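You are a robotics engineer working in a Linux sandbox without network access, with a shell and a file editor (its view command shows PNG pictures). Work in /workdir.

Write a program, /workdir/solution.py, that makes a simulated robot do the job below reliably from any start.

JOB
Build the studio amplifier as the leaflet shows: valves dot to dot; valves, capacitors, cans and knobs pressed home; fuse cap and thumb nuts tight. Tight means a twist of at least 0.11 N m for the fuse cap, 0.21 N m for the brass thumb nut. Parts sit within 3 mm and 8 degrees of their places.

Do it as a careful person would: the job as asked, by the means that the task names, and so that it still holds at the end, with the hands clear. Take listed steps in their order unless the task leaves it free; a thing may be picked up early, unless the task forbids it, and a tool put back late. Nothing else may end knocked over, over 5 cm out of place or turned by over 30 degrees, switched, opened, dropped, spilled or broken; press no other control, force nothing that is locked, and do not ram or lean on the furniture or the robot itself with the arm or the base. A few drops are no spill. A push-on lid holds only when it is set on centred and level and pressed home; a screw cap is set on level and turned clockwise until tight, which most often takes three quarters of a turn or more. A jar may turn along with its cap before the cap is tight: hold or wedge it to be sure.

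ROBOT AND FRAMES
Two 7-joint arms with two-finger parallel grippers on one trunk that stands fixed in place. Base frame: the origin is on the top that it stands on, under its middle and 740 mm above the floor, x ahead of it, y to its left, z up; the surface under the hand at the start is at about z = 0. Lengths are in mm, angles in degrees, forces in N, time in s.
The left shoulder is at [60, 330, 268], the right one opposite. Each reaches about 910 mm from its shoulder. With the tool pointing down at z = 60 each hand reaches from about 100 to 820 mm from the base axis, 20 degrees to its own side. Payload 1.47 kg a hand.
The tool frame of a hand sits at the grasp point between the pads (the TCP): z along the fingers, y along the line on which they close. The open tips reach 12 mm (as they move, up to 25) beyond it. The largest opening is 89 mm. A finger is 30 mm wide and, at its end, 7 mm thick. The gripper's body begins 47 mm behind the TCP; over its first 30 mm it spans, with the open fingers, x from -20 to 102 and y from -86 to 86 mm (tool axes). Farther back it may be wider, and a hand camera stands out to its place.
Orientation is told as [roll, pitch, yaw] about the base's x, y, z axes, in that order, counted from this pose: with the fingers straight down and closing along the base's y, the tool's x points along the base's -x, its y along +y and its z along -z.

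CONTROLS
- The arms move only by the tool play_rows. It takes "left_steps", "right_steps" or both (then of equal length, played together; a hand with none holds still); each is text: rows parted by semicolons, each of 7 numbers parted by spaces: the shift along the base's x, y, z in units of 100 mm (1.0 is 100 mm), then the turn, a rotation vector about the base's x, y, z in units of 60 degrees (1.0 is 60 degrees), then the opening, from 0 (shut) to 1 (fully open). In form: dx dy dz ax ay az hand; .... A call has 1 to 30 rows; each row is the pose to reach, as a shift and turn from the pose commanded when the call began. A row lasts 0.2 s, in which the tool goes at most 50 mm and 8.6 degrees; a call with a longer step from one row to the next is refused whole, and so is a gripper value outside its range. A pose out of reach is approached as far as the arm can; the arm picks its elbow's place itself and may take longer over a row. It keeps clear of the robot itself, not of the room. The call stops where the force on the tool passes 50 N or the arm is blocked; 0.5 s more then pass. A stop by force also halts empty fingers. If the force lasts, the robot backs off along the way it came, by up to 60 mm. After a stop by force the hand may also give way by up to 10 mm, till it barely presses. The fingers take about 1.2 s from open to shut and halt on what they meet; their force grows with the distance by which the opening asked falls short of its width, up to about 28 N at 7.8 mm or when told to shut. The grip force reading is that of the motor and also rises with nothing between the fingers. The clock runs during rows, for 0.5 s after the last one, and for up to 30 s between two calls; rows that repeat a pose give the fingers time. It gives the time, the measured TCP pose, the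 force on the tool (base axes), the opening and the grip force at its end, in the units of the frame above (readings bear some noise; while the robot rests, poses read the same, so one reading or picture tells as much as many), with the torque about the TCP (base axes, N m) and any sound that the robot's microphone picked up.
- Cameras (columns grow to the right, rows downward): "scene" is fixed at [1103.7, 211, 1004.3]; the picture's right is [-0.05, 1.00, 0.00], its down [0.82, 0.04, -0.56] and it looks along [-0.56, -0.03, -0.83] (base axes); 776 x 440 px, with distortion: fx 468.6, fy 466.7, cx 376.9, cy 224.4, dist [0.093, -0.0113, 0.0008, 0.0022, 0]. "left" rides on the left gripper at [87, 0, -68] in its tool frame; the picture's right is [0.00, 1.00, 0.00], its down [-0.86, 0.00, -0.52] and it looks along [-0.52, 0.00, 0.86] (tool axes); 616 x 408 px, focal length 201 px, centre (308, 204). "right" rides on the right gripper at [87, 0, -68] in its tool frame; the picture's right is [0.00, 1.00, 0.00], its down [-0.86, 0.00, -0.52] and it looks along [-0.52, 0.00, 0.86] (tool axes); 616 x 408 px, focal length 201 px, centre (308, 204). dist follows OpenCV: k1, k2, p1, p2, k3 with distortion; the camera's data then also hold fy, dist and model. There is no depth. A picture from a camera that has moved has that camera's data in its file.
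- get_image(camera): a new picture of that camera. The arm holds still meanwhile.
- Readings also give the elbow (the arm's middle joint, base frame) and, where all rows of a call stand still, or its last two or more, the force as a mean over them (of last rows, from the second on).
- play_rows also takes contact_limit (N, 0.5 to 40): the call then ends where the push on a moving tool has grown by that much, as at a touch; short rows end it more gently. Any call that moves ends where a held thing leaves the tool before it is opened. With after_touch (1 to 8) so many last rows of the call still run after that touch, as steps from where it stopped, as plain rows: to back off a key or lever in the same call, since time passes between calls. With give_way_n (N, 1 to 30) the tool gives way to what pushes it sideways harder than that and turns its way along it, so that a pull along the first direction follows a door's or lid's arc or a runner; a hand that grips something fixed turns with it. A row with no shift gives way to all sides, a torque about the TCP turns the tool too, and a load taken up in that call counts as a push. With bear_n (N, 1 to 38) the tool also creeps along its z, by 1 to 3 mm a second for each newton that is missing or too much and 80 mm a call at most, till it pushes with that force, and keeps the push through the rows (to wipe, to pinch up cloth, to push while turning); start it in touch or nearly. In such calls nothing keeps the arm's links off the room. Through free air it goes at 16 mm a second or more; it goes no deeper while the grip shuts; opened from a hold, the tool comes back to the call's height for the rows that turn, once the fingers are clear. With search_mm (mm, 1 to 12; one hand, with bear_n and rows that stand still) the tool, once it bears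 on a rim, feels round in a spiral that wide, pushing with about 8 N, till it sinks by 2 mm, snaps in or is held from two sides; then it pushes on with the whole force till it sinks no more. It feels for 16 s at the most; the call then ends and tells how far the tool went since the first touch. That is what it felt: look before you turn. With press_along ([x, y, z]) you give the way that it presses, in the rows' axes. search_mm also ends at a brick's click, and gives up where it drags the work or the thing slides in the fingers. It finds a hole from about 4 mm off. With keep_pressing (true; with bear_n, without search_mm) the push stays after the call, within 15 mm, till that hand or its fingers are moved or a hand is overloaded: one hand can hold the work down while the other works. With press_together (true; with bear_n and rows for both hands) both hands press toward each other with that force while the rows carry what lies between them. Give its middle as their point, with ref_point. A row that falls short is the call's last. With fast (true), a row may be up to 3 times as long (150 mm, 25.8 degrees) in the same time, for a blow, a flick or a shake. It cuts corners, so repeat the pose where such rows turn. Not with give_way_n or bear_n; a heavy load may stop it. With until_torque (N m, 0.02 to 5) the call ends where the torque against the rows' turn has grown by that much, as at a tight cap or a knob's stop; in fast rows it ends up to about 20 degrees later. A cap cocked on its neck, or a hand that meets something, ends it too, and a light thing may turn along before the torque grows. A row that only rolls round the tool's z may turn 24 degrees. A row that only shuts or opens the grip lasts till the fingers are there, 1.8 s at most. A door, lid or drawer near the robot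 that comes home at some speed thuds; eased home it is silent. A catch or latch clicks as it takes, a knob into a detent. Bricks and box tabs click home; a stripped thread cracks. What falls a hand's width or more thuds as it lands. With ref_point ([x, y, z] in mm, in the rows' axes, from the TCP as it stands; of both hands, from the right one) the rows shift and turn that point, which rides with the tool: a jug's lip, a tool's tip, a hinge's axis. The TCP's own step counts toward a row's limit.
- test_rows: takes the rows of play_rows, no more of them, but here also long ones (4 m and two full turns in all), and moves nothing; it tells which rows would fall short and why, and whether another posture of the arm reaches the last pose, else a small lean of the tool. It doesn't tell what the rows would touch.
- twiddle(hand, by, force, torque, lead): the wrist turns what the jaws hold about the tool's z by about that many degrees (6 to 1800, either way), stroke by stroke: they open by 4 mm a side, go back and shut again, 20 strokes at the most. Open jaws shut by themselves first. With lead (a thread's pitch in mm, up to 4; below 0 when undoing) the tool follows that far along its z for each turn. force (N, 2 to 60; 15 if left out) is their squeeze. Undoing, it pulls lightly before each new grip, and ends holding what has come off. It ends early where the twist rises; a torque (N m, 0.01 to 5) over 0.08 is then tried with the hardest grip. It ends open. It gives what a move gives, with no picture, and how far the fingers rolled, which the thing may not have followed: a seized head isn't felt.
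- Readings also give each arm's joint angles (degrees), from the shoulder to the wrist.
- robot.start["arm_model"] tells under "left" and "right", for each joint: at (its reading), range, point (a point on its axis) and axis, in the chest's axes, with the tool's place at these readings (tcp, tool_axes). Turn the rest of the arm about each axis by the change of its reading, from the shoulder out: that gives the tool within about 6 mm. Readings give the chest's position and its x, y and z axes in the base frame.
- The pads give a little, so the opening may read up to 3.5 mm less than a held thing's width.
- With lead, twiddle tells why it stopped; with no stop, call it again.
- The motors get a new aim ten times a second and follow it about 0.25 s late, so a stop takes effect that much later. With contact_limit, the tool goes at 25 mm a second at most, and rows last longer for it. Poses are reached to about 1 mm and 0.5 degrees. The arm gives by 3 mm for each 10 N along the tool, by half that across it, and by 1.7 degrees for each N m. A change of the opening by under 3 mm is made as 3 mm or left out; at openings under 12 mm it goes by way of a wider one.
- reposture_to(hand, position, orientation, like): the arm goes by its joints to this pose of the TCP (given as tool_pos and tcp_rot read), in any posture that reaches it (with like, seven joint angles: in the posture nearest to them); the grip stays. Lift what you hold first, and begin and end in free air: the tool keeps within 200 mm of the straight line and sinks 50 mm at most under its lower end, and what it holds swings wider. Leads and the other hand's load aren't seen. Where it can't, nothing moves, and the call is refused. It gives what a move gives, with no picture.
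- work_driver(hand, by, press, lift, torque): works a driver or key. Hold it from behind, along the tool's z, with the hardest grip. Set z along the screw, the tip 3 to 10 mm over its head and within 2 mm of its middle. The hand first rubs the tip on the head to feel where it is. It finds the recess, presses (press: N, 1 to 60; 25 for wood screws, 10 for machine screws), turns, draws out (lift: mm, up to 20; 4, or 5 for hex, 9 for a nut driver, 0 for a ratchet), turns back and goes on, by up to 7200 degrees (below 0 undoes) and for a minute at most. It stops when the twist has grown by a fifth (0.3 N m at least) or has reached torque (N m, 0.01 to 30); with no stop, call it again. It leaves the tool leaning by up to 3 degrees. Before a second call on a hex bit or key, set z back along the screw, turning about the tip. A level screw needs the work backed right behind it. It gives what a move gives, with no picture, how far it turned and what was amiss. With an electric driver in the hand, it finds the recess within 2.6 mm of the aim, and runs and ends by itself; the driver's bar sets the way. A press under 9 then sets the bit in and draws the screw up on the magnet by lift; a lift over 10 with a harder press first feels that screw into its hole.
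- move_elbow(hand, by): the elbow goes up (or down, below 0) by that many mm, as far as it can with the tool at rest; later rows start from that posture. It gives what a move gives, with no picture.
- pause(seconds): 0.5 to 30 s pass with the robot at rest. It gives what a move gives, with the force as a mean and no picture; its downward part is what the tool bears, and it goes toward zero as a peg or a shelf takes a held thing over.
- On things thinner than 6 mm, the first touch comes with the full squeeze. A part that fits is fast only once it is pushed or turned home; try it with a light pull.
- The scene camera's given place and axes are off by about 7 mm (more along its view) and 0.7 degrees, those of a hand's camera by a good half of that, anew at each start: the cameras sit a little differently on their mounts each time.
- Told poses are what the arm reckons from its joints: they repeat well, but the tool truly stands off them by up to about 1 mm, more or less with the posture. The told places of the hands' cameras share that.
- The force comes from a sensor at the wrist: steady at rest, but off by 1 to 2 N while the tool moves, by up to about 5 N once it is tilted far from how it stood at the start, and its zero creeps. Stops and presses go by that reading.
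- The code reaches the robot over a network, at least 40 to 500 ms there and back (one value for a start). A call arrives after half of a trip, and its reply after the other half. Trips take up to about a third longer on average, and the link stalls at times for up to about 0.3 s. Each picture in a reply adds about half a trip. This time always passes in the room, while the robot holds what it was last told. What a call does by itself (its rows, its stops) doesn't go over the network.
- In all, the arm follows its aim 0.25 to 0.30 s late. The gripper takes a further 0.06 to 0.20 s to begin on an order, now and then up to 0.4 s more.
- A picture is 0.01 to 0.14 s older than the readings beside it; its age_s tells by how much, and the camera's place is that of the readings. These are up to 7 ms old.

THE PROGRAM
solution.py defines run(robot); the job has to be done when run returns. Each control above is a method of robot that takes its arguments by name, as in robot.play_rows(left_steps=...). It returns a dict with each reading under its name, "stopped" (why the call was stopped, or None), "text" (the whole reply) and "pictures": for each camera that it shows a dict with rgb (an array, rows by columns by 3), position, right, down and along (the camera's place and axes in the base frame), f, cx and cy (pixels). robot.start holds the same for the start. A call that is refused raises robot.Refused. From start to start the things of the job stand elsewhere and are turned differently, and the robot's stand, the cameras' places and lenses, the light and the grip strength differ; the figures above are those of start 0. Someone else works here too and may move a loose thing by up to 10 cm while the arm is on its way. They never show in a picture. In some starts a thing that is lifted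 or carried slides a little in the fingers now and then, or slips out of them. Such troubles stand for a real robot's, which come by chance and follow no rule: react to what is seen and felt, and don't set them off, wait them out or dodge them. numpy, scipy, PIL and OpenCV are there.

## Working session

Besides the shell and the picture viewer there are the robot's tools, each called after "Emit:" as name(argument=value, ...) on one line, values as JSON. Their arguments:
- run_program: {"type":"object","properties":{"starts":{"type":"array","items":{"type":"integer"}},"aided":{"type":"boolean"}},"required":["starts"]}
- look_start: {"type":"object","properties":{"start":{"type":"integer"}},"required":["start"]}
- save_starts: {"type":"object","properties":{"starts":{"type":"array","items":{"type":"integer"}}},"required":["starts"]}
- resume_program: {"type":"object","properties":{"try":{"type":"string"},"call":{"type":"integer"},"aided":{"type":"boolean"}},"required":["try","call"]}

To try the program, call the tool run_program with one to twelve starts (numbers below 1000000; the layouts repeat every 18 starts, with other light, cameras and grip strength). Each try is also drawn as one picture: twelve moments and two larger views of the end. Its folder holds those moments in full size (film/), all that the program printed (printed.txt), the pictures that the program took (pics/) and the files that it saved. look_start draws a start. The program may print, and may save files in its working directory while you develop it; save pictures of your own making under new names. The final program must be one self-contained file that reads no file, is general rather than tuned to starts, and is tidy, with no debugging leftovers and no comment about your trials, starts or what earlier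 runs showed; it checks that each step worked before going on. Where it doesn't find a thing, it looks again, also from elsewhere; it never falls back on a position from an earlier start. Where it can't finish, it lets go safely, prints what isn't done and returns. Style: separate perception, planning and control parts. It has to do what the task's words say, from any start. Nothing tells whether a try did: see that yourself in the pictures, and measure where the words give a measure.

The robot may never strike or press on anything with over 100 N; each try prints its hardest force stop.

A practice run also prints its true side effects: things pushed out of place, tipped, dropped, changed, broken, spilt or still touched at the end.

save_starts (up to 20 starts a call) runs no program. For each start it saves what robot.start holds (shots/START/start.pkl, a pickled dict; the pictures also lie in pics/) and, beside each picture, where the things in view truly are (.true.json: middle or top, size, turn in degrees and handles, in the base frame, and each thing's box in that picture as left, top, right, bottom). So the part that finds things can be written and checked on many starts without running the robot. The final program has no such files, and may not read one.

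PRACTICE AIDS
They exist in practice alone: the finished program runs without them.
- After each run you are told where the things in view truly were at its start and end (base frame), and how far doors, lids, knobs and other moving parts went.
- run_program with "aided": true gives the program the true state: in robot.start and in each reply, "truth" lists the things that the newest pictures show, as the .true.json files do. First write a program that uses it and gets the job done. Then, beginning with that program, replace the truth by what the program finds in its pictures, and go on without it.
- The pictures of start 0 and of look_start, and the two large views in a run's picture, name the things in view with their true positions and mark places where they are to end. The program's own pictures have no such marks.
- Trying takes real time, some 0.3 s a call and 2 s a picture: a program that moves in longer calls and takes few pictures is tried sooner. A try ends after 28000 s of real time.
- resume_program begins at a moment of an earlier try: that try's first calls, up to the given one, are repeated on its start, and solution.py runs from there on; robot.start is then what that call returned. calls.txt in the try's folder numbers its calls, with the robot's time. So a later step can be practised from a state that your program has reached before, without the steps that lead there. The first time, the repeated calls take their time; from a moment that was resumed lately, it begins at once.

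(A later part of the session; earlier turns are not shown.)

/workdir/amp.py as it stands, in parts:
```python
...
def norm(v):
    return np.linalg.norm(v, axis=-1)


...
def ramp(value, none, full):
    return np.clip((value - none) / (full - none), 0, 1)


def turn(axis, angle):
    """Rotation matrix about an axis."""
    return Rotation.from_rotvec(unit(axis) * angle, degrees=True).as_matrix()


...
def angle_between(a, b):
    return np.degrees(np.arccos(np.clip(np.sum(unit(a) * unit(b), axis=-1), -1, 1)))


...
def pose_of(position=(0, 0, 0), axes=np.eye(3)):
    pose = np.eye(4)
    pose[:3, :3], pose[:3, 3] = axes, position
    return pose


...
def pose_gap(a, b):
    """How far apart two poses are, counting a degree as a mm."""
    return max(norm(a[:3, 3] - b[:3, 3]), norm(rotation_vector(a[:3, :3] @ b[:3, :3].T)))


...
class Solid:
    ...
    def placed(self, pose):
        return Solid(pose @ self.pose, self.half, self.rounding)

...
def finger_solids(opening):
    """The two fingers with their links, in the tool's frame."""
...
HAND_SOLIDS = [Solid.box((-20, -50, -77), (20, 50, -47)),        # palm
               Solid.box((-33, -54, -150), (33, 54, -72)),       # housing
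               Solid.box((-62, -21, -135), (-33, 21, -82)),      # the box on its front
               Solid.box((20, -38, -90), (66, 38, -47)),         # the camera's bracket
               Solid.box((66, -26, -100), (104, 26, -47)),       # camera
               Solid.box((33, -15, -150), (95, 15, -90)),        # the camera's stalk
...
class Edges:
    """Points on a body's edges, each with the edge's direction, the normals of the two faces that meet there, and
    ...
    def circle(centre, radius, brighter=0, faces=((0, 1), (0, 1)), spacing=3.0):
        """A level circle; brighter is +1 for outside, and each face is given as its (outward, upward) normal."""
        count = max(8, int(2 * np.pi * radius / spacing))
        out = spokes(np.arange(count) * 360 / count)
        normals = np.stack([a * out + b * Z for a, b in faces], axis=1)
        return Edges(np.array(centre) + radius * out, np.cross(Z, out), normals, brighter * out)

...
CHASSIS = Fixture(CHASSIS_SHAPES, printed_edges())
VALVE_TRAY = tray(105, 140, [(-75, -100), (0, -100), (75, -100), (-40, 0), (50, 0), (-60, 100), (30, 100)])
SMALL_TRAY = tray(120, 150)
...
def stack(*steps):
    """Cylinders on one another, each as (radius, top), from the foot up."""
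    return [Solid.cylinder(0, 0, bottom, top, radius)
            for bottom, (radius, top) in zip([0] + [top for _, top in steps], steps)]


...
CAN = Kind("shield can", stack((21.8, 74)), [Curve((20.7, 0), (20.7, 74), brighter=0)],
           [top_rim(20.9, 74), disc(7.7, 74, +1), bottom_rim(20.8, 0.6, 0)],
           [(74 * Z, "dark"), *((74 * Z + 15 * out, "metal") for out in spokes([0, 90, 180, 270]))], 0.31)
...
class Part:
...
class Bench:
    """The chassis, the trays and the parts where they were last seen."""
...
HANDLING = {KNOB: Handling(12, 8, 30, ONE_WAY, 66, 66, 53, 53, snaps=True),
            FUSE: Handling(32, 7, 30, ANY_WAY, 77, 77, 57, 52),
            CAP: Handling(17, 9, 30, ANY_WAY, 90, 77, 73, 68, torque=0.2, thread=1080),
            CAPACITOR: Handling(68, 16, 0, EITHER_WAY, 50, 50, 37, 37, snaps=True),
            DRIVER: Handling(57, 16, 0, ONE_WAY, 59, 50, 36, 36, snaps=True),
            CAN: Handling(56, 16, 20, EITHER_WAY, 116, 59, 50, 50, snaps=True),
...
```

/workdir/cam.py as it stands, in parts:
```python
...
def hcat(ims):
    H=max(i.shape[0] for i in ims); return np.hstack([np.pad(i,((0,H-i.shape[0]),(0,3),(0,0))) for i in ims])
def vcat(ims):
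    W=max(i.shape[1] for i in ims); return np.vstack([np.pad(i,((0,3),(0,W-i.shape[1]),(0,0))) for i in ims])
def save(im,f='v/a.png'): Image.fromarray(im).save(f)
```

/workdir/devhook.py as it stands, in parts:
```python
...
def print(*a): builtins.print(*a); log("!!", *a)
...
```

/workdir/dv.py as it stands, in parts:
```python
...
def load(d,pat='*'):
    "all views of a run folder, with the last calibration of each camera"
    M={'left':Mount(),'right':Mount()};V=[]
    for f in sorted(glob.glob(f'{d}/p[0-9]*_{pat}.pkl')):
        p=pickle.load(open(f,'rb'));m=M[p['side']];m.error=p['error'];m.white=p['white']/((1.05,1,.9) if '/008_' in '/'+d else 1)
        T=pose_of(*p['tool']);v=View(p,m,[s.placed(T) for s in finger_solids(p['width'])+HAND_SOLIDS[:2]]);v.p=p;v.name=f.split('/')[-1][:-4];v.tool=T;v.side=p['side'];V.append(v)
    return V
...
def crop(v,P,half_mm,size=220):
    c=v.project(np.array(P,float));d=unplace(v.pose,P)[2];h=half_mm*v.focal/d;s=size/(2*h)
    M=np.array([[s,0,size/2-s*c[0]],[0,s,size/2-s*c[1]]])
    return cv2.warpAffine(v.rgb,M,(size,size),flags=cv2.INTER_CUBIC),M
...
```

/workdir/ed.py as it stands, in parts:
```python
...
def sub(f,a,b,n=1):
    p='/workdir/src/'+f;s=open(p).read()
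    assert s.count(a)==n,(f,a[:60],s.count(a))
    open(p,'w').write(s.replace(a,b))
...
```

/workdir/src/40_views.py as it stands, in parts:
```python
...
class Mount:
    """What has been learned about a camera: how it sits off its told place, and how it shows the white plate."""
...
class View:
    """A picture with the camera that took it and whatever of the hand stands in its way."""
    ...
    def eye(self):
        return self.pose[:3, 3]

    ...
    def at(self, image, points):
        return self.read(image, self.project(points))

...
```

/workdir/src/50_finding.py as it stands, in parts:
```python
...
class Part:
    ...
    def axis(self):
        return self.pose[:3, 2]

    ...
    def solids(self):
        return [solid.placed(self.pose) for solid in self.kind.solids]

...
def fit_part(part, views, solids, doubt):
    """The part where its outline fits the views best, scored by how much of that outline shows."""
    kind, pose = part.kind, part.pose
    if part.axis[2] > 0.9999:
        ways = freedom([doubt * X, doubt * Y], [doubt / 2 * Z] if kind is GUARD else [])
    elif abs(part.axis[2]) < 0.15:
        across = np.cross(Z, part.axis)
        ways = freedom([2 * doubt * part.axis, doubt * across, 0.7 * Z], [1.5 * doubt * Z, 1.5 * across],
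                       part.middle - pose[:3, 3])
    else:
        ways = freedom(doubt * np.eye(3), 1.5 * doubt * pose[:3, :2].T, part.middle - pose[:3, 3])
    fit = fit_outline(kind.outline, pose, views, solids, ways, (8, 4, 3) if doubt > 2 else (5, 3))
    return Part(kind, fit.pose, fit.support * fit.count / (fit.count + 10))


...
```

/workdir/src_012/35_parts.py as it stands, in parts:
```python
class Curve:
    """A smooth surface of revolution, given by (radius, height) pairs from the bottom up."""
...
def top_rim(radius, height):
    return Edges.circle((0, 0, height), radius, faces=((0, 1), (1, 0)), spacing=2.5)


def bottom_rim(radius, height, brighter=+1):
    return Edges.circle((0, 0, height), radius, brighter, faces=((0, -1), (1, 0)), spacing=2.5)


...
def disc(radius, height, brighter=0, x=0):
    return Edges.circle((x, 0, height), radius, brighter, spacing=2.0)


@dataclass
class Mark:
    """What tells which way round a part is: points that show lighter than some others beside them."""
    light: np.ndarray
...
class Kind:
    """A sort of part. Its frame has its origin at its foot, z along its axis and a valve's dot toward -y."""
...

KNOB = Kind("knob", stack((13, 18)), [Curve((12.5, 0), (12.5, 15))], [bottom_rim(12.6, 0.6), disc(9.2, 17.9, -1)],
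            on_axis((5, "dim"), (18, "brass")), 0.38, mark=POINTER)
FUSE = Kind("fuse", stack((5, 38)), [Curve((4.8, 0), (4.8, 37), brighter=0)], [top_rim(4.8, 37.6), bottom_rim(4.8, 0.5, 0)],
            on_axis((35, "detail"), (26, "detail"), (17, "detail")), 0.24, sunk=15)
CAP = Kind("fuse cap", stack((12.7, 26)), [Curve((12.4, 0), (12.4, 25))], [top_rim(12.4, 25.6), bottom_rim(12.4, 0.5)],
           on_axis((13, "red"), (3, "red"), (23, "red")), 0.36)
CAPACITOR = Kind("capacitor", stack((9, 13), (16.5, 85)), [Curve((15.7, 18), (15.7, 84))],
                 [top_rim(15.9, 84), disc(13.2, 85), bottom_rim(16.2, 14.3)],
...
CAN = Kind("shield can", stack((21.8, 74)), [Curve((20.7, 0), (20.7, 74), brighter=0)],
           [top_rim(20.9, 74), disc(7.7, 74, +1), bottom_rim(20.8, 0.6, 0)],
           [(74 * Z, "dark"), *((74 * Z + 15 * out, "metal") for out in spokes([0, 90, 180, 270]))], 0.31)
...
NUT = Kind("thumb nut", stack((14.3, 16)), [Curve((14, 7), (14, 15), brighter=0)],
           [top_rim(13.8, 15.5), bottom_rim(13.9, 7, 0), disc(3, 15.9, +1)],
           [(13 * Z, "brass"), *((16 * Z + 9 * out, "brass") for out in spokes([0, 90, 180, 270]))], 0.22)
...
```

```bash
cd /workdir; for s in 81 83 87; do ls runs/013_start$s | tail -5 | tr '\n' ' '; echo; tail -n 4 runs/013_start$s/log.txt | cut -c1-230; done; grep -h -B3 "drop failed the \(knob\|rect\)\|no clear way" runs/013_*/log.txt | cut -c1-200; ls runs/013_start78 | grep -v "^p[0-9]"
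```

```text
p022_l_survey.pkl pics printed.txt solution.py start.pkl 
  #53 t105 l play7 fast p[712.4 406.3 290.3] h-78.8 l0.2 F[-0.2 -0.2  0.3] T[0.03, -0.03, -0.01] w88.8 q[  5  47 -30  41  22  95  87]
  pic p021_l_survey.pkl call54
  #55 t107 l play4 fast p[687.8 374.4 253.7] h-38.7 l0.3 F[ 0.4 -0.3  0.1] T[0.04, 0.06, -0.01] w88.8 q[ 21  39 -42  66  25  84 124]
  pic p022_l_survey.pkl call56
p027_l_survey.pkl pics printed.txt solution.py start.pkl 
  #62 t104 l play5 fast p[676.3 389.  290.6] h-110.1 l0.2 F[ 0.4 -0.2  0.1] T[0.04, 0.03, -0.01] w88.9 q[ 13  33 -29  65  16  86  56]
  pic p026_l_survey.pkl call63
  #64 t106 l play5 fast p[618.9 360.4 252.7] h-40.0 l0.3 F[ 0.4 -0.3  0.4] T[0.05, 0.04, -0.01] w88.9 q[ 34  22 -45  92  16  73 126]
  pic p027_l_survey.pkl call65
p022_l_survey.pkl pics printed.txt solution.py start.pkl 
  #51 t108 l play5 fast p[690.2 400.2 290.7] h-109.2 l0.1 F[-0.5  0.2  0.1] T[-0.03, -0.07, 0.0] w88.9 q[ 11  38 -31  57  19  89  56]
  pic p021_l_survey.pkl call52
  #53 t112 l play5 fast p[633.6 369.2 253.3] h-39.0 l0.3 F[-0.5  0.1  0.4] T[-0.02, -0.07, 0.0] w88.9 q[ 33  26 -48  87  20  75 124]
  pic p022_l_survey.pkl call54
  #360 t817 r play12 fast p[124.2  25.5 178. ] h-164.8 l25.2 F[-0.1  0.  -0.1] T[0.03, -0.04, 0.01] w88.8 q[ 75  -6  -7 132  20  70  43]
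  pic p099_r_examinerectifiervalve.pkl call361
EXAMINE rectifier valve False 0.05 at[120.1  24.8   0.9  45.    0. ] mark -
drop failed the rectifier valve was not where it had been seen
--
  #492 t1110 r play27 fast p[ 521.7 -501.4  420. ] h52.6 l4.7 F[ 0.  -0.5 -0.2] T[0.07, 0.0, 0.02] w88.8 q[ 28   8 -57  80  12  95 100]
  #493 t1112 r play4 fast p[ 469.6 -620.5  420.1] h30.2 l0.1 F[-0.5 -0.1 -0.1] T[0.03, -0.06, 0.02] w88.8 q[ 15  15 -63  75  14  98 105]
  #494 t1117 l repo1  p[ 41.4  82.  400.4] h-225.7 l50.6 F[1.  0.5 0.9] T[0.01, 0.18, -0.11] w88.4 q[139 -53   4 143 -47 101  86]
drop failed there is no clear way for the hand
--
  #382 t924 l play9 fast p[696.4 313.9 172.9] h-230.0 l14.4 F[0.8 0.9 0.5] T[-0.15, 0.08, 0.04] w89.0 q[  5  48   0  55 -10  88 -43]
  pic p101_l_examineknob.pkl call383
EXAMINE knob False 0.06 e[ 4.3 14.2 -0. ] yaw-4.8 tilt0.0/0 mark -
drop failed the knob was not where it had been seen
again03.pkl
again07.pkl
calls.txt
drops.pkl
film
film.png
log.txt
pics
printed.txt
solution.py
start.pkl
```

```bash
cd /workdir; export OMP_NUM_THREADS=1 OPENBLAS_NUM_THREADS=1; cat > t.py <<'EOF'
from dv import *
ims=[]
for d in sorted(glob.glob('runs/013_*')):
    if not glob.glob(d+'/drops.pkl'): continue
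    V={v.name+'.pkl':v for v in load(d,'drop*')}
    for i,r in enumerate(pickle.load(open(d+'/drops.pkl','rb'))):
        t=r['truth']
        if t and r['views'] and t['tilt']>0:
            v=V[r['views'][len(r['views'])//2]];im,M=crop(v,np.array(t['centre']),95 if 'guard' not in r['kind'] else 170,190)
            cv2.putText(im,f"{d[-2:]}.{i} {r['kind'][:6]}",(2,14),0,.5,(255,0,255),2);ims.append(im)
print(len(ims));save(vcat([hcat(ims[i:i+8]) for i in range(0,len(ims),8)]))
EOF
python t.py
```

```text
42
```

View /workdir/v/a.png

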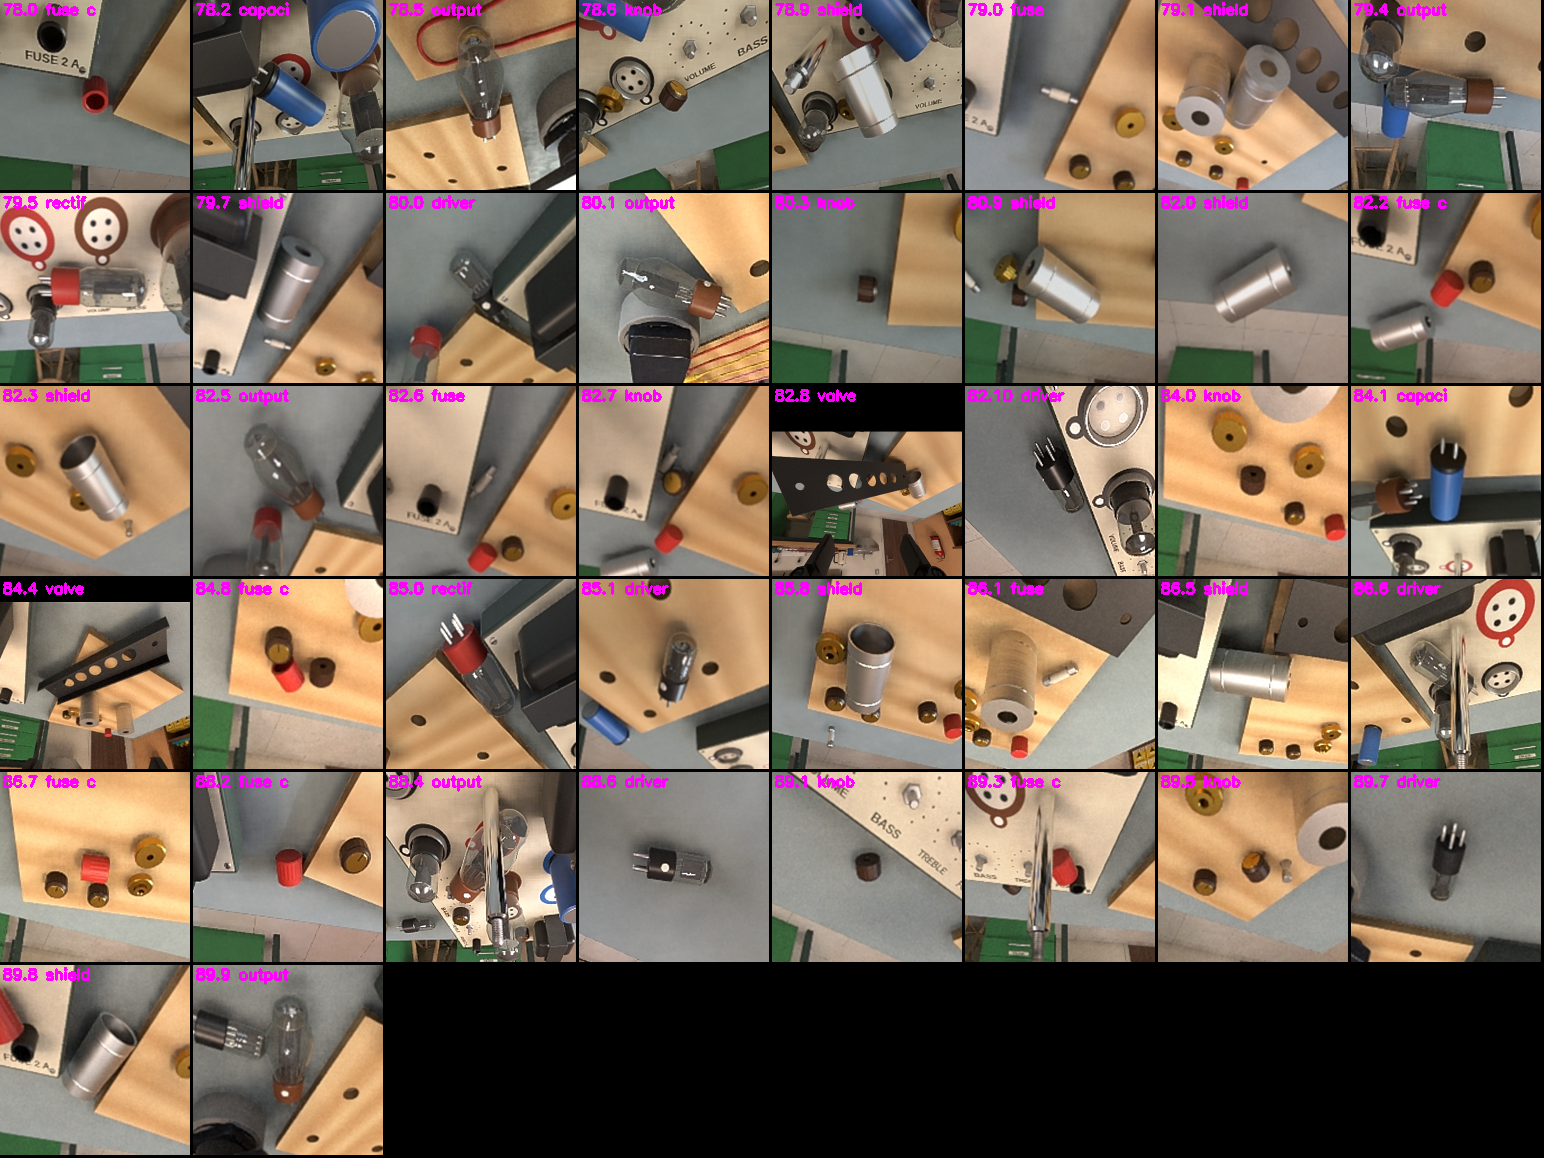

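```bash
cd /workdir; free -m; cat /sys/fs/cgroup/memory.max /sys/fs/cgroup/memory.peak /sys/fs/cgroup/memory.events 2>/dev/null; dmesg 2>/dev/null | tail -8 | cut -c1-250; cat runs/013_start81/printed.txt; ls -la --time-style=full-iso runs/013_start8{1,3,7}/log.txt; ls -la --time-style=full-iso runs/013_start8{0,2}/p02[0-5]*
```

```text
               total        used        free      shared  buff/cache   available
Mem:            3984         410        3295          13         520        3574
Swap:              0           0           0
-rw-r--r-- 1 agent agent 5574 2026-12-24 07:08:52.566087996 +0000 runs/013_start81/log.txt
-rw-r--r-- 1 agent agent 6248 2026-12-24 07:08:44.807724444 +0000 runs/013_start83/log.txt
-rw-r--r-- 1 agent agent 5331 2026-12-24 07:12:30.222097177 +0000 runs/013_start87/log.txt
-rw-r--r-- 1 agent agent 758629 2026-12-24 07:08:17.603460226 +0000 runs/013_start80/p020_l_survey.pkl
-rw-r--r-- 1 agent agent 758629 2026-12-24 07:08:20.243702285 +0000 runs/013_start80/p021_l_survey.pkl
-rw-r--r-- 1 agent agent 758629 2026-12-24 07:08:26.958633108 +0000 runs/013_start80/p022_l_survey.pkl
-rw-r--r-- 1 agent agent 760516 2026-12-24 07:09:23.314089293 +0000 runs/013_start80/p023_l_examineknob.pkl
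-rw-r--r-- 1 agent agent 760516 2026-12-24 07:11:03.882093535 +0000 runs/013_start80/p024_l_examineknob.pkl
-rw-r--r-- 1 agent agent 760516 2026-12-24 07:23:08.519822489 +0000 runs/013_start80/p025_l_examineknob.pkl
-rw-r--r-- 1 agent agent 758629 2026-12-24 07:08:31.930611914 +0000 runs/013_start82/p020_l_survey.pkl
-rw-r--r-- 1 agent agent 758629 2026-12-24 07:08:34.511244650 +0000 runs/013_start82/p021_l_survey.pkl
-rw-r--r-- 1 agent agent 758629 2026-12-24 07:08:37.589962292 +0000 runs/013_start82/p022_l_survey.pkl
-rw-r--r-- 1 agent agent 760516 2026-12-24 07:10:16.442091534 +0000 runs/013_start82/p023_l_examineknob.pkl
-rw-r--r-- 1 agent agent 760516 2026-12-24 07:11:03.886093535 +0000 runs/013_start82/p024_l_examineknob.pkl
-rw-r--r-- 1 agent agent 760516 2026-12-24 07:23:21.866124662 +0000 runs/013_start82/p025_l_examineknob.pkl
```

```bash
cd /workdir; export OMP_NUM_THREADS=1 OPENBLAS_NUM_THREADS=1; cat > dr.py <<'EOF'
from dv import *
import os
KN={k.name:k for k in HANDLING}
def one(d,name,M):
    p=pickle.load(open(f'{d}/{name}','rb'));T=pose_of(*p['tool'])
    v=View(p,M[p['side']],[s.placed(T) for s in finger_solids(p['width'])+HAND_SOLIDS[:2]]);v.p=p;v.name=name;v.tool=T;v.side=p['side'];return v
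def mounts(d):
    M={}
    for f in sorted(glob.glob(d+'/p[0-9]*again*.pkl')):
        s={'l':'left','r':'right'}[os.path.basename(f).split('_')[1]]
        if s not in M: p=pickle.load(open(f,'rb'));M[s]=Mount(p['error'],p['white'])
    return M
def bench_of(p):
    b=Bench()
    for top,holes,pose in p['fixtures']:
        if top>30: b.chassis=CHASSIS.at(pose)
        else: m=VALVE_TRAY if holes else SMALL_TRAY;b.trays[m]=m.at(pose)
    b.loose=[Part(KN[k],P) for k,P in p['loose']];b.fitted=[Part(KN[k],P) for k,P in p['fitted']]
    return b
def sets():
    for f in sorted(glob.glob('/workdir/runs/013_*/again*.pkl')):
        yield os.path.dirname(f),pickle.load(open(f,'rb')),f[-6:-4]
def again_views(d,A,M):
    V=[]
    for a,b in A['pairs']:
        v=one(d,a,M);v.earlier=one(d,b,M);V.append(v)
    return V
EOF
cat > t.py <<'EOF'
from dr import *
S=list(sets());print([(d[-2:],n,len(A['pairs']),A['drops']) for d,A,n in S])
d,A,n=S[int(sys.argv[1])];V=again_views(d,A,mounts(d))
def change(v):
    e=v.earlier;h,w=v.rgb.shape[:2]
    rays=np.dstack([(np.stack(np.meshgrid(np.arange(w),np.arange(h)),-1)-v.centre)/v.focal,np.ones((h,w))])@v.pose[:3,:3].T
    pts=v.eye+rays*((v.eye[2]-20)/np.maximum(-rays[...,2:],0.2))
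    old=e.at(e.tones,pts);k=np.ones((3,3),np.uint8)
    def beyond(a,b): return np.maximum(a-cv2.dilate(b,k),cv2.erode(b,k)-a).clip(0)
    return norm(np.maximum(beyond(v.tones,old),beyond(old,v.tones)))
rows=[]
for v in V[1::5]:
    c=change(v);print(pose_gap(v.pose,v.earlier.pose),np.percentile(c,[50,90,99]))
    rows.append(hcat([v.earlier.rgb,v.rgb,np.dstack([(255*ramp(c,0,.2)).astype(np.uint8)]*3)]))
save(cv2.resize(vcat(rows),None,fx=.85,fy=.85,interpolation=cv2.INTER_AREA))
EOF
python t.py 5
```

```text
[('78', '03', 20, 4), ('78', '07', 20, 8), ('79', '03', 20, 4), ('79', '07', 20, 7), ('79', '11', 20, 11), ('80', '03', 20, 4), ('80', '07', 20, 7), ('82', '03', 20, 4), ('82', '07', 20, 8), ('84', '03', 19, 4), ('84', '07', 19, 8), ('85', '03', 20, 4), ('85', '07', 20, 7), ('86', '03', 20, 3), ('86', '07', 20, 7), ('88', '03', 19, 4), ('88', '07', 19, 8), ('89', '03', 20, 4), ('89', '07', 20, 8)]
0.6679711143015485 [0.01 0.06 0.79]
0.6417615526849835 [0.01 0.07 0.79]
1.2709100686446397 [0.01 0.05 0.54]
1.0762455098913553 [0.01 0.03 0.44]
```

View /workdir/v/a.png

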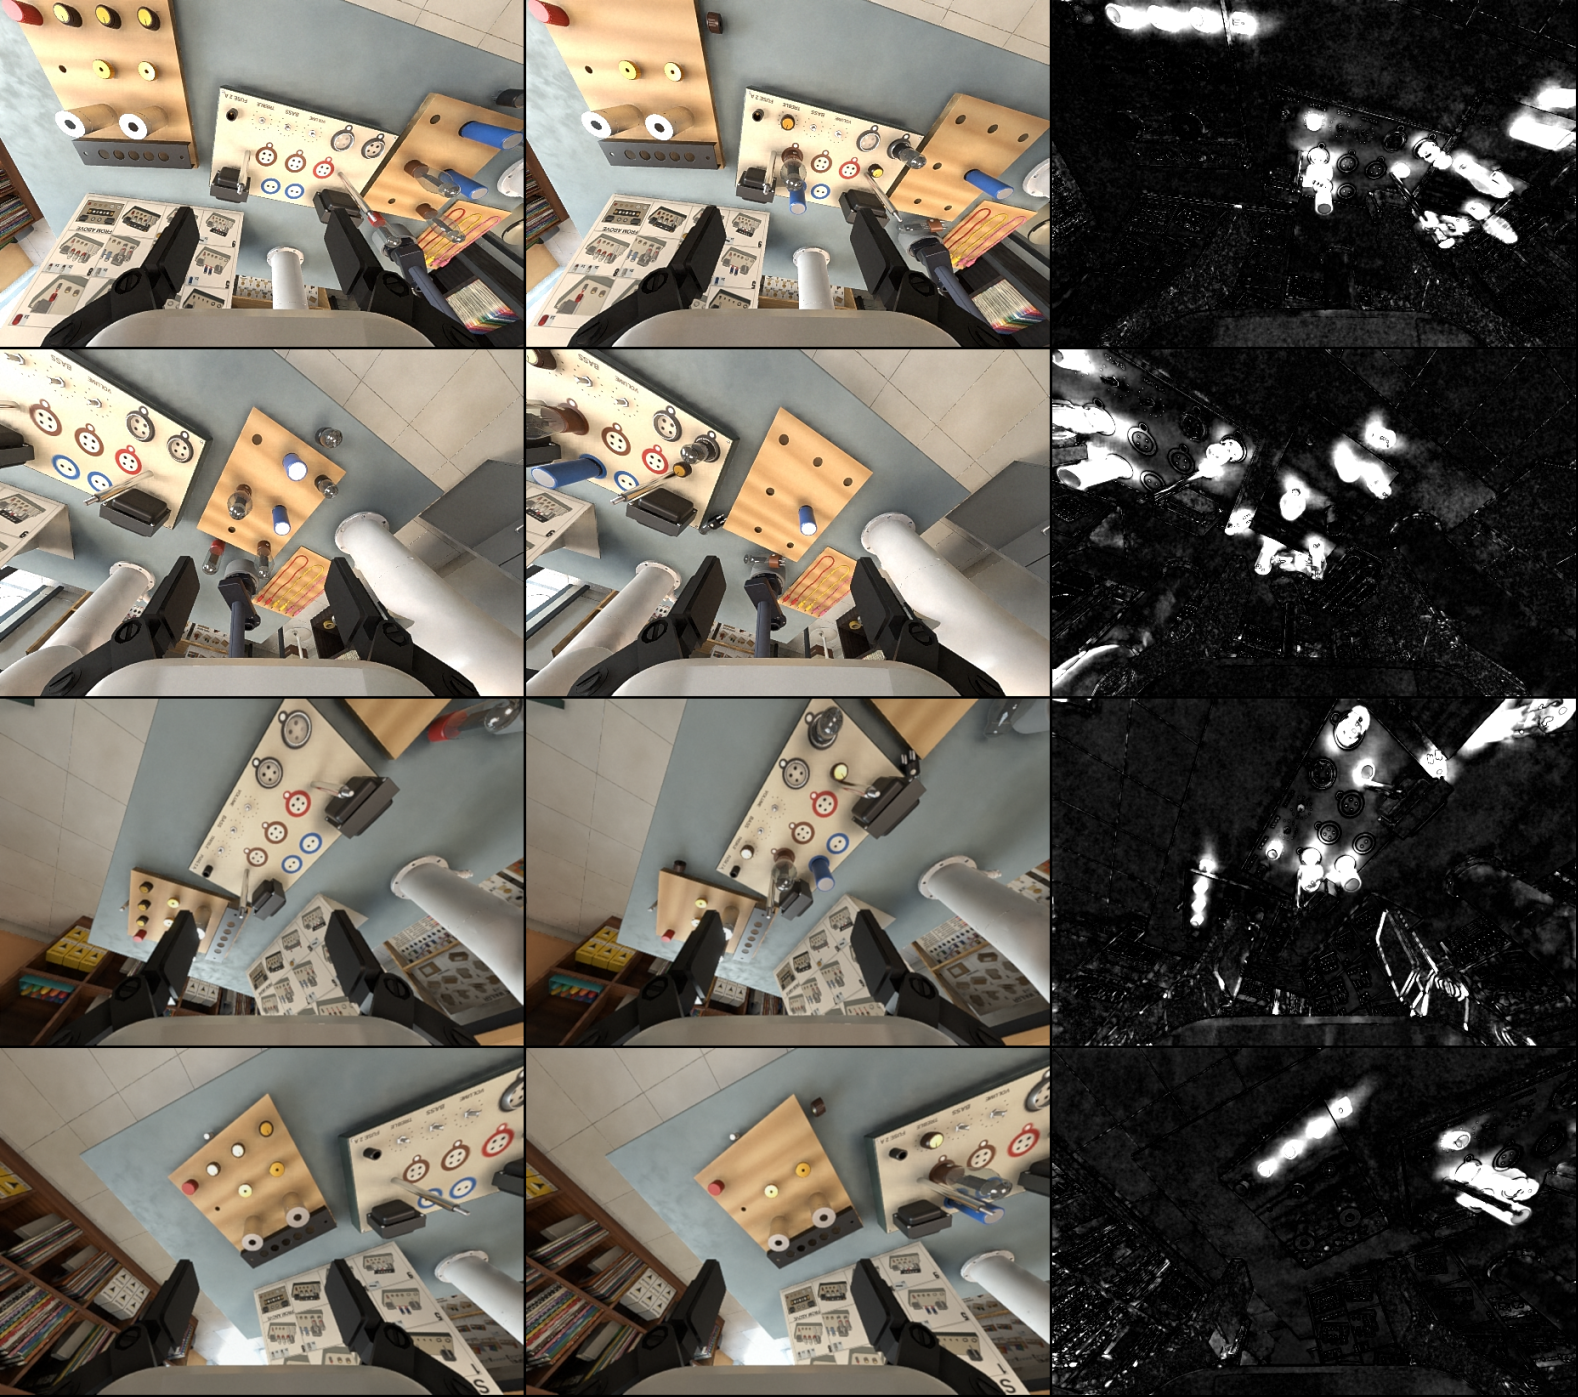

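```bash
cd /workdir; export OMP_NUM_THREADS=1 OPENBLAS_NUM_THREADS=1; cat >> dr.py <<'EOF'
def drops():
    for d in sorted(glob.glob('/workdir/runs/013_*')):
        if os.path.exists(d+'/drops.pkl'):
            M=mounts(d)
            for i,r in enumerate(pickle.load(open(d+'/drops.pkl','rb'))):
                r.update(d=d,id=f'{d[-2:]}.{i}',M=M,K=KN[r['kind']]);yield r
def closeups(r): return [one(r['d'],n,r['M']) for n in r['views']]
EOF
cat > t.py <<'EOF'
from dr import *
R={r['id']:r for r in drops()};ims=[]
for k in '82.0 85.8 78.0 88.2 84.0 89.1'.split():
    r=R[k]
    for v in closeups(r):
        im,M=crop(v,np.array(r['truth']['centre']),55 if r['K'] is CAN else 28,250);ims.append(im)
for k,off in (('86.7',(0,0,0)),('80.9',(-24,-51,-27))):
    r=R[k]
    for v in closeups(r):
        im,M=crop(v,np.array(r['truth']['centre'])+off,65 if k=='86.7' else 30,250);ims.append(im)
save(vcat([hcat(ims[i:i+6]) for i in range(0,len(ims),6)]))
EOF
python t.py
```

```text
(no output)
```

View /workdir/v/a.png

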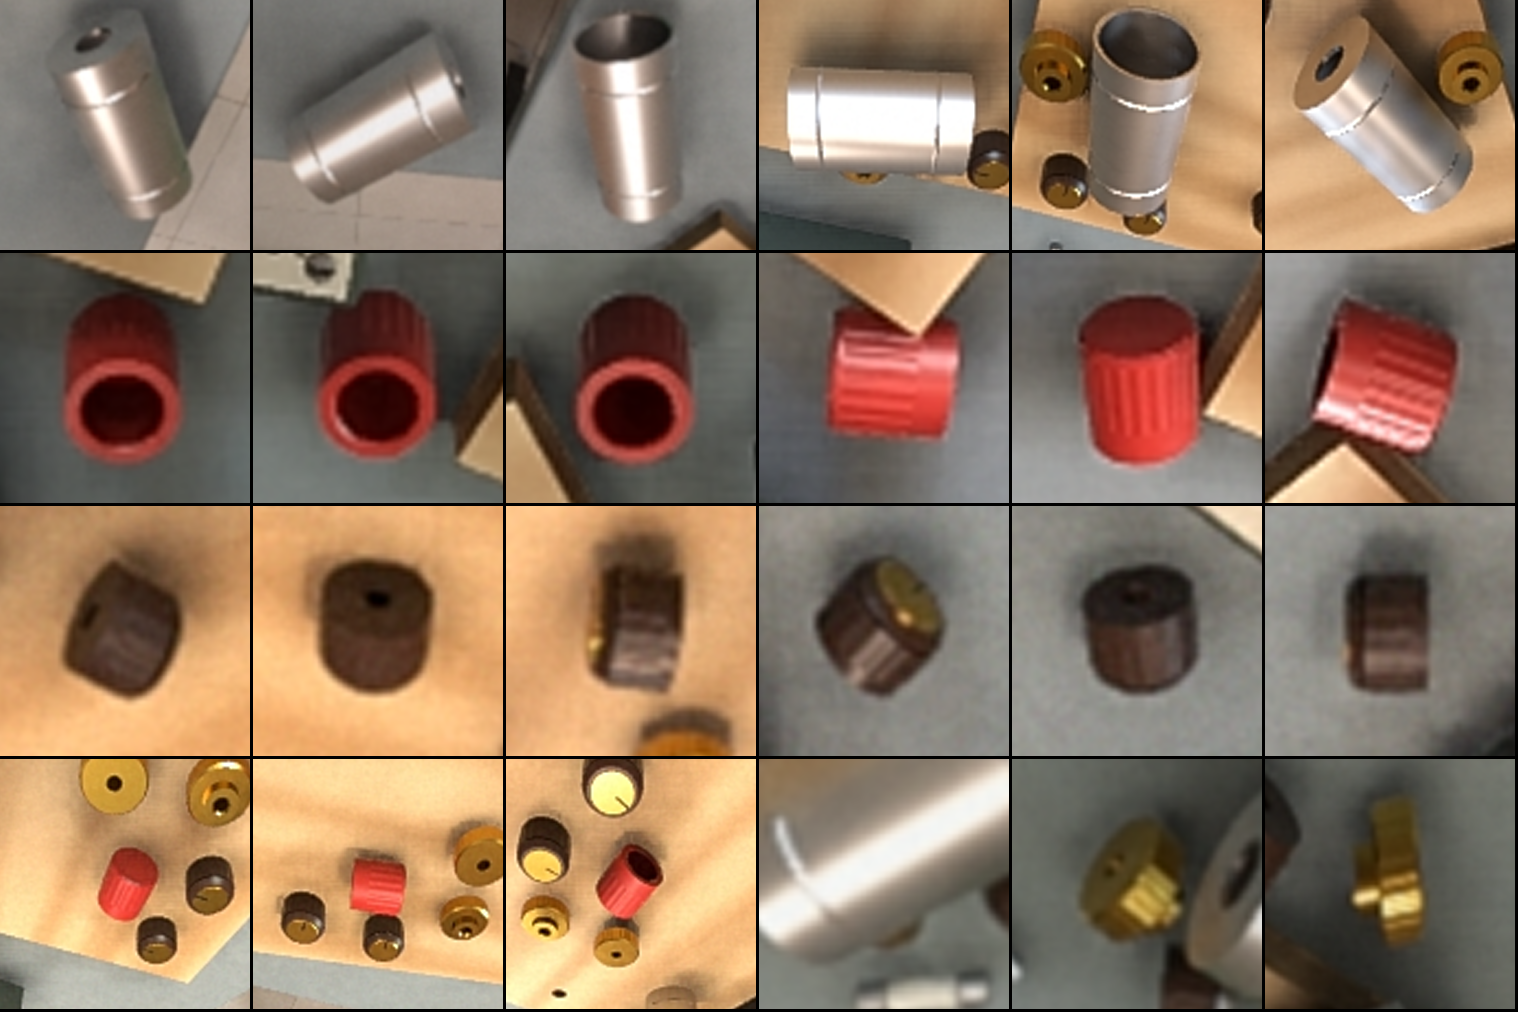

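```bash
cd /workdir; export OMP_NUM_THREADS=1 OPENBLAS_NUM_THREADS=1; cat > e1.py <<'EOF'
from ed import *
sub('35_parts.py','''    return Edges.circle((x, 0, height), radius, brighter, spacing=2.0)
''','''    return Edges.circle((x, 0, height), radius, brighter, spacing=2.0)


def underside(radius, height, brighter=0):
    return Edges.circle((0, 0, height), radius, brighter, faces=((0, -1), (0, -1)), spacing=1.5)
''')
sub('35_parts.py','''KNOB = Kind("knob", stack((13, 18)), [Curve((12.5, 0), (12.5, 15))], [bottom_rim(12.6, 0.6), disc(9.2, 17.9, -1)],
''','''KNOB = Kind("knob", stack((13, 18)), [Curve((12.5, 0), (12.5, 15))],
            [bottom_rim(12.6, 0.6), disc(9.2, 17.9, -1), underside(3, 0, +1)],
''')
sub('35_parts.py','''CAP = Kind("fuse cap", stack((12.7, 26)), [Curve((12.4, 0), (12.4, 25))], [top_rim(12.4, 25.6), bottom_rim(12.4, 0.5)],
''','''CAP = Kind("fuse cap", stack((12.7, 26)), [Curve((12.4, 0), (12.4, 25))],
           [top_rim(12.4, 25.6), bottom_rim(12.4, 0.5), underside(8.8, 0, +1)],
''')
sub('35_parts.py','bottom_rim(20.8, 0.6, 0)],','bottom_rim(20.8, 0.6, 0), underside(18.8, 0, +1)],')
sub('35_parts.py','disc(3, 15.9, +1)],','disc(3, 15.9, +1), underside(3, 0, +1), underside(6.5, 0)],')
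sub('50_finding.py','    if part.axis[2] > 0.9999:\n','    if abs(part.axis[2]) > 0.9999:\n')
EOF
python e1.py; ./mk.sh; cat > lab.py <<'EOF'
from dr import *
out={}
for r in drops():
    t=r['truth'];K=r['K']
    if not t or not r['views']: continue
    V=closeups(r);b=bench_of(V[0].p);S=b.solids();c=np.array(t['centre'],float);res=[]
    tilt=t['tilt']
    for yaw in (range(0,360,15) if 0<tilt<180 else [t['yaw']]):
        R=turn(Z,yaw)@turn(Y,tilt);P=pose_of(c-R@(K.height/2*Z),R)
        q=fit_part(Part(K,P),V,S,3)
        if norm(q.middle-c)<8: res.append(q)
    if not res: print(r['id'],K.name,'none');continue
    res.sort(key=lambda q:-q.score);q=res[0]
    rev=[x.score for x in res if x.axis@q.axis<-.8];oth=[x.score for x in res if abs(x.axis@q.axis)<.8]
    out[r['id']]=q.pose
    print(r['id'],K.name[:8].ljust(8),len(V),f'{q.score:.2f}/{K.shows}',f'rev{max(rev,default=0):.2f} oth{max(oth,default=0):.2f}','e',(q.middle-c).round(0),f'tilt{angle_between(q.axis,Z):.0f}/{tilt}',flush=True)
pickle.dump(out,open('labels.pkl','wb'))
EOF
time python lab.py
```

```text
78.0 fuse cap 3 0.54/0.36 rev0.00 oth0.00 e [-1.  0.  0.] tilt180/180
78.2 capacito 3 0.55/0.36 rev0.37 oth0.13 e [-1. -1. -0.] tilt90/90
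78.3 rectifie 3 0.40/0.23 rev0.00 oth0.00 e [-1. -1.  0.] tilt0/0
78.5 output v 3 0.41/0.23 rev0.16 oth0.15 e [-0.  1. -0.] tilt95/96
78.6 knob     3 0.62/0.38 rev0.38 oth0.35 e [-0. -1. -1.] tilt88/88
78.7 valve gu 3 0.51/0.48 rev0.00 oth0.00 e [-1.  2. -0.] tilt0/0
78.8 knob     3 0.63/0.38 rev0.00 oth0.00 e [-1.  0.  0.] tilt0/0
78.9 shield c 3 0.57/0.31 rev0.25 oth0.21 e [-0. -0. -0.] tilt103/103
79.0 fuse     3 0.42/0.24 rev0.41 oth0.12 e [-0. -0.  0.] tilt90/90
79.1 shield c 3 0.51/0.31 rev0.17 oth0.21 e [-1. -1. -1.] tilt69/68
79.2 fuse cap 3 0.61/0.36 rev0.00 oth0.00 e [-1. -1.  0.] tilt0/0
79.3 knob     3 0.64/0.38 rev0.00 oth0.00 e [-1. -1.  0.] tilt0/0
79.4 output v 3 0.46/0.23 rev0.10 oth0.11 e [ 1. -1. -0.] tilt88/89
79.5 rectifie 3 0.39/0.23 rev0.23 oth0.13 e [-1. -0.  0.] tilt89/90
79.6 knob     3 0.52/0.38 rev0.00 oth0.00 e [-1. -1.  0.] tilt0/0
79.7 shield c 3 0.50/0.31 rev0.43 oth0.15 e [-1. -2. -1.] tilt91/90
80.0 driver v 3 0.33/0.25 rev0.24 oth0.16 e [ 0. -1.  0.] tilt91/92
80.1 output v 2 0.35/0.23 rev0.14 oth0.16 e [-0. -0.  1.] tilt102/102
80.2 knob     3 0.53/0.38 rev0.00 oth0.00 e [-0. -1.  0.] tilt0/0
80.3 knob     3 0.54/0.38 rev0.35 oth0.26 e [ 0. -1. -0.] tilt88/88
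80.6 fuse     3 0.37/0.24 rev0.00 oth0.00 e [ 1. -0.  0.] tilt0/0
80.7 valve gu 3 0.45/0.48 rev0.00 oth0.00 e [-0.  0.  0.] tilt0/0
80.9 shield c 3 0.55/0.31 rev0.49 oth0.12 e [ 1. -1. -1.] tilt91/91
82.0 shield c 3 0.35/0.31 rev0.31 oth0.09 e [ 0.  0. -1.] tilt90/90
82.2 fuse cap 3 0.54/0.36 rev0.46 oth0.24 e [ 1.  0. -0.] tilt91/89
82.3 shield c 3 0.48/0.31 rev0.46 oth0.12 e [ 1.  0. -1.] tilt89/89
82.5 output v 3 0.36/0.23 rev0.15 oth0.08 e [ 1. -1. -2.] tilt85/85
82.6 fuse     3 0.37/0.24 rev0.36 oth0.11 e [ 1. -1.  0.] tilt90/90
82.7 knob     3 0.41/0.38 rev0.00 oth0.28 e [ 3. -1. -5.] tilt31/35
82.8 valve gu 3 0.23/0.48 rev0.00 oth0.20 e [ 1. -4. -1.] tilt69/69
82.10 driver v 3 0.45/0.25 rev0.30 oth0.21 e [-1.  0. -0.] tilt92/92
84.0 knob     3 0.58/0.38 rev0.40 oth0.28 e [-1. -1.  0.] tilt87/88
84.1 capacito 3 0.41/0.36 rev0.24 oth0.11 e [ 0. -0.  1.] tilt90/91
84.3 knob     3 0.59/0.38 rev0.00 oth0.00 e [-1. -1.  0.] tilt0/0
84.4 valve gu 3 0.70/0.48 rev0.00 oth0.00 e [-0. -0.  0.] tilt180/180
84.7 shield c 3 0.50/0.31 rev0.00 oth0.00 e [-1. -0.  0.] tilt0/0
84.8 fuse cap 3 0.55/0.36 rev0.52 oth0.28 e [-1.  0.  0.] tilt90/89
85.0 rectifie 3 0.35/0.23 rev0.25 oth0.17 e [-0.  2. -1.] tilt90/90
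85.1 driver v 3 0.43/0.25 rev0.31 oth0.15 e [-0.  1. -0.] tilt91/92
85.5 fuse cap 3 0.63/0.36 rev0.00 oth0.00 e [-0.  1.  0.] tilt0/0
85.6 knob     3 0.58/0.38 rev0.00 oth0.00 e [-0.  1.  0.] tilt0/0
85.8 shield c 3 0.56/0.31 rev0.48 oth0.13 e [-0.  0. -1.] tilt90/90
86.1 fuse     3 0.49/0.24 rev0.49 oth0.13 e [ 1. -0. -0.] tilt89/90
86.2 capacito 3 0.65/0.36 rev0.00 oth0.00 e [0. 1. 0.] tilt0/0
86.3 valve gu 3 0.55/0.48 rev0.00 oth0.00 e [-1.  0.  0.] tilt0/0
86.4 knob     3 0.62/0.38 rev0.00 oth0.00 e [ 0. -1.  0.] tilt0/0
86.5 shield c 3 0.68/0.31 rev0.25 oth0.17 e [ 1. -1. -0.] tilt75/74
86.6 driver v 3 0.43/0.25 rev0.26 oth0.17 e [ 1. -0.  0.] tilt92/92
86.7 fuse cap 3 0.64/0.36 rev0.57 oth0.25 e [ 1. -1. -0.] tilt88/89
88.1 knob     3 0.53/0.38 rev0.00 oth0.00 e [ 1. -0.  0.] tilt0/0
88.2 fuse cap 3 0.59/0.36 rev0.49 oth0.30 e [ 2. -0. -1.] tilt90/89
88.4 output v 3 0.39/0.23 rev0.18 oth0.17 e [ 0. -1. -1.] tilt86/85
88.5 fuse     3 0.58/0.24 rev0.00 oth0.00 e [1. 1. 0.] tilt0/0
88.6 driver v 3 0.46/0.25 rev0.30 oth0.13 e [ 0.  2. -1.] tilt91/92
88.7 rectifie 3 0.43/0.23 rev0.00 oth0.00 e [-0.  0.  0.] tilt0/0
88.8 knob     3 0.54/0.38 rev0.00 oth0.00 e [1. 1. 0.] tilt0/0
89.1 knob     3 0.62/0.38 rev0.47 oth0.32 e [ 1.  1. -0.] tilt87/88
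89.2 rectifie 3 0.38/0.23 rev0.00 oth0.00 e [1. 0. 0.] tilt0/0
89.3 fuse cap 3 0.63/0.36 rev0.58 oth0.26 e [ 2.  1. -1.] tilt88/89
89.5 knob     3 0.60/0.38 rev0.46 oth0.28 e [ 0.  2. -0.] tilt88/88
89.7 driver v 3 0.48/0.25 rev0.32 oth0.15 e [ 0. -0. -1.] tilt91/92
89.8 shield c 3 0.54/0.31 rev0.51 oth0.14 e [ 1.  1. -0.] tilt89/90
89.9 output v 3 0.40/0.23 rev0.13 oth0.13 e [ 0. -0. -0.] tilt85/85
89.10 valve gu 3 0.44/0.48 rev0.00 oth0.00 e [-1.  2.  0.] tilt0/0
real	0m38.289s
user	0m37.841s
sys	0m0.201s
```

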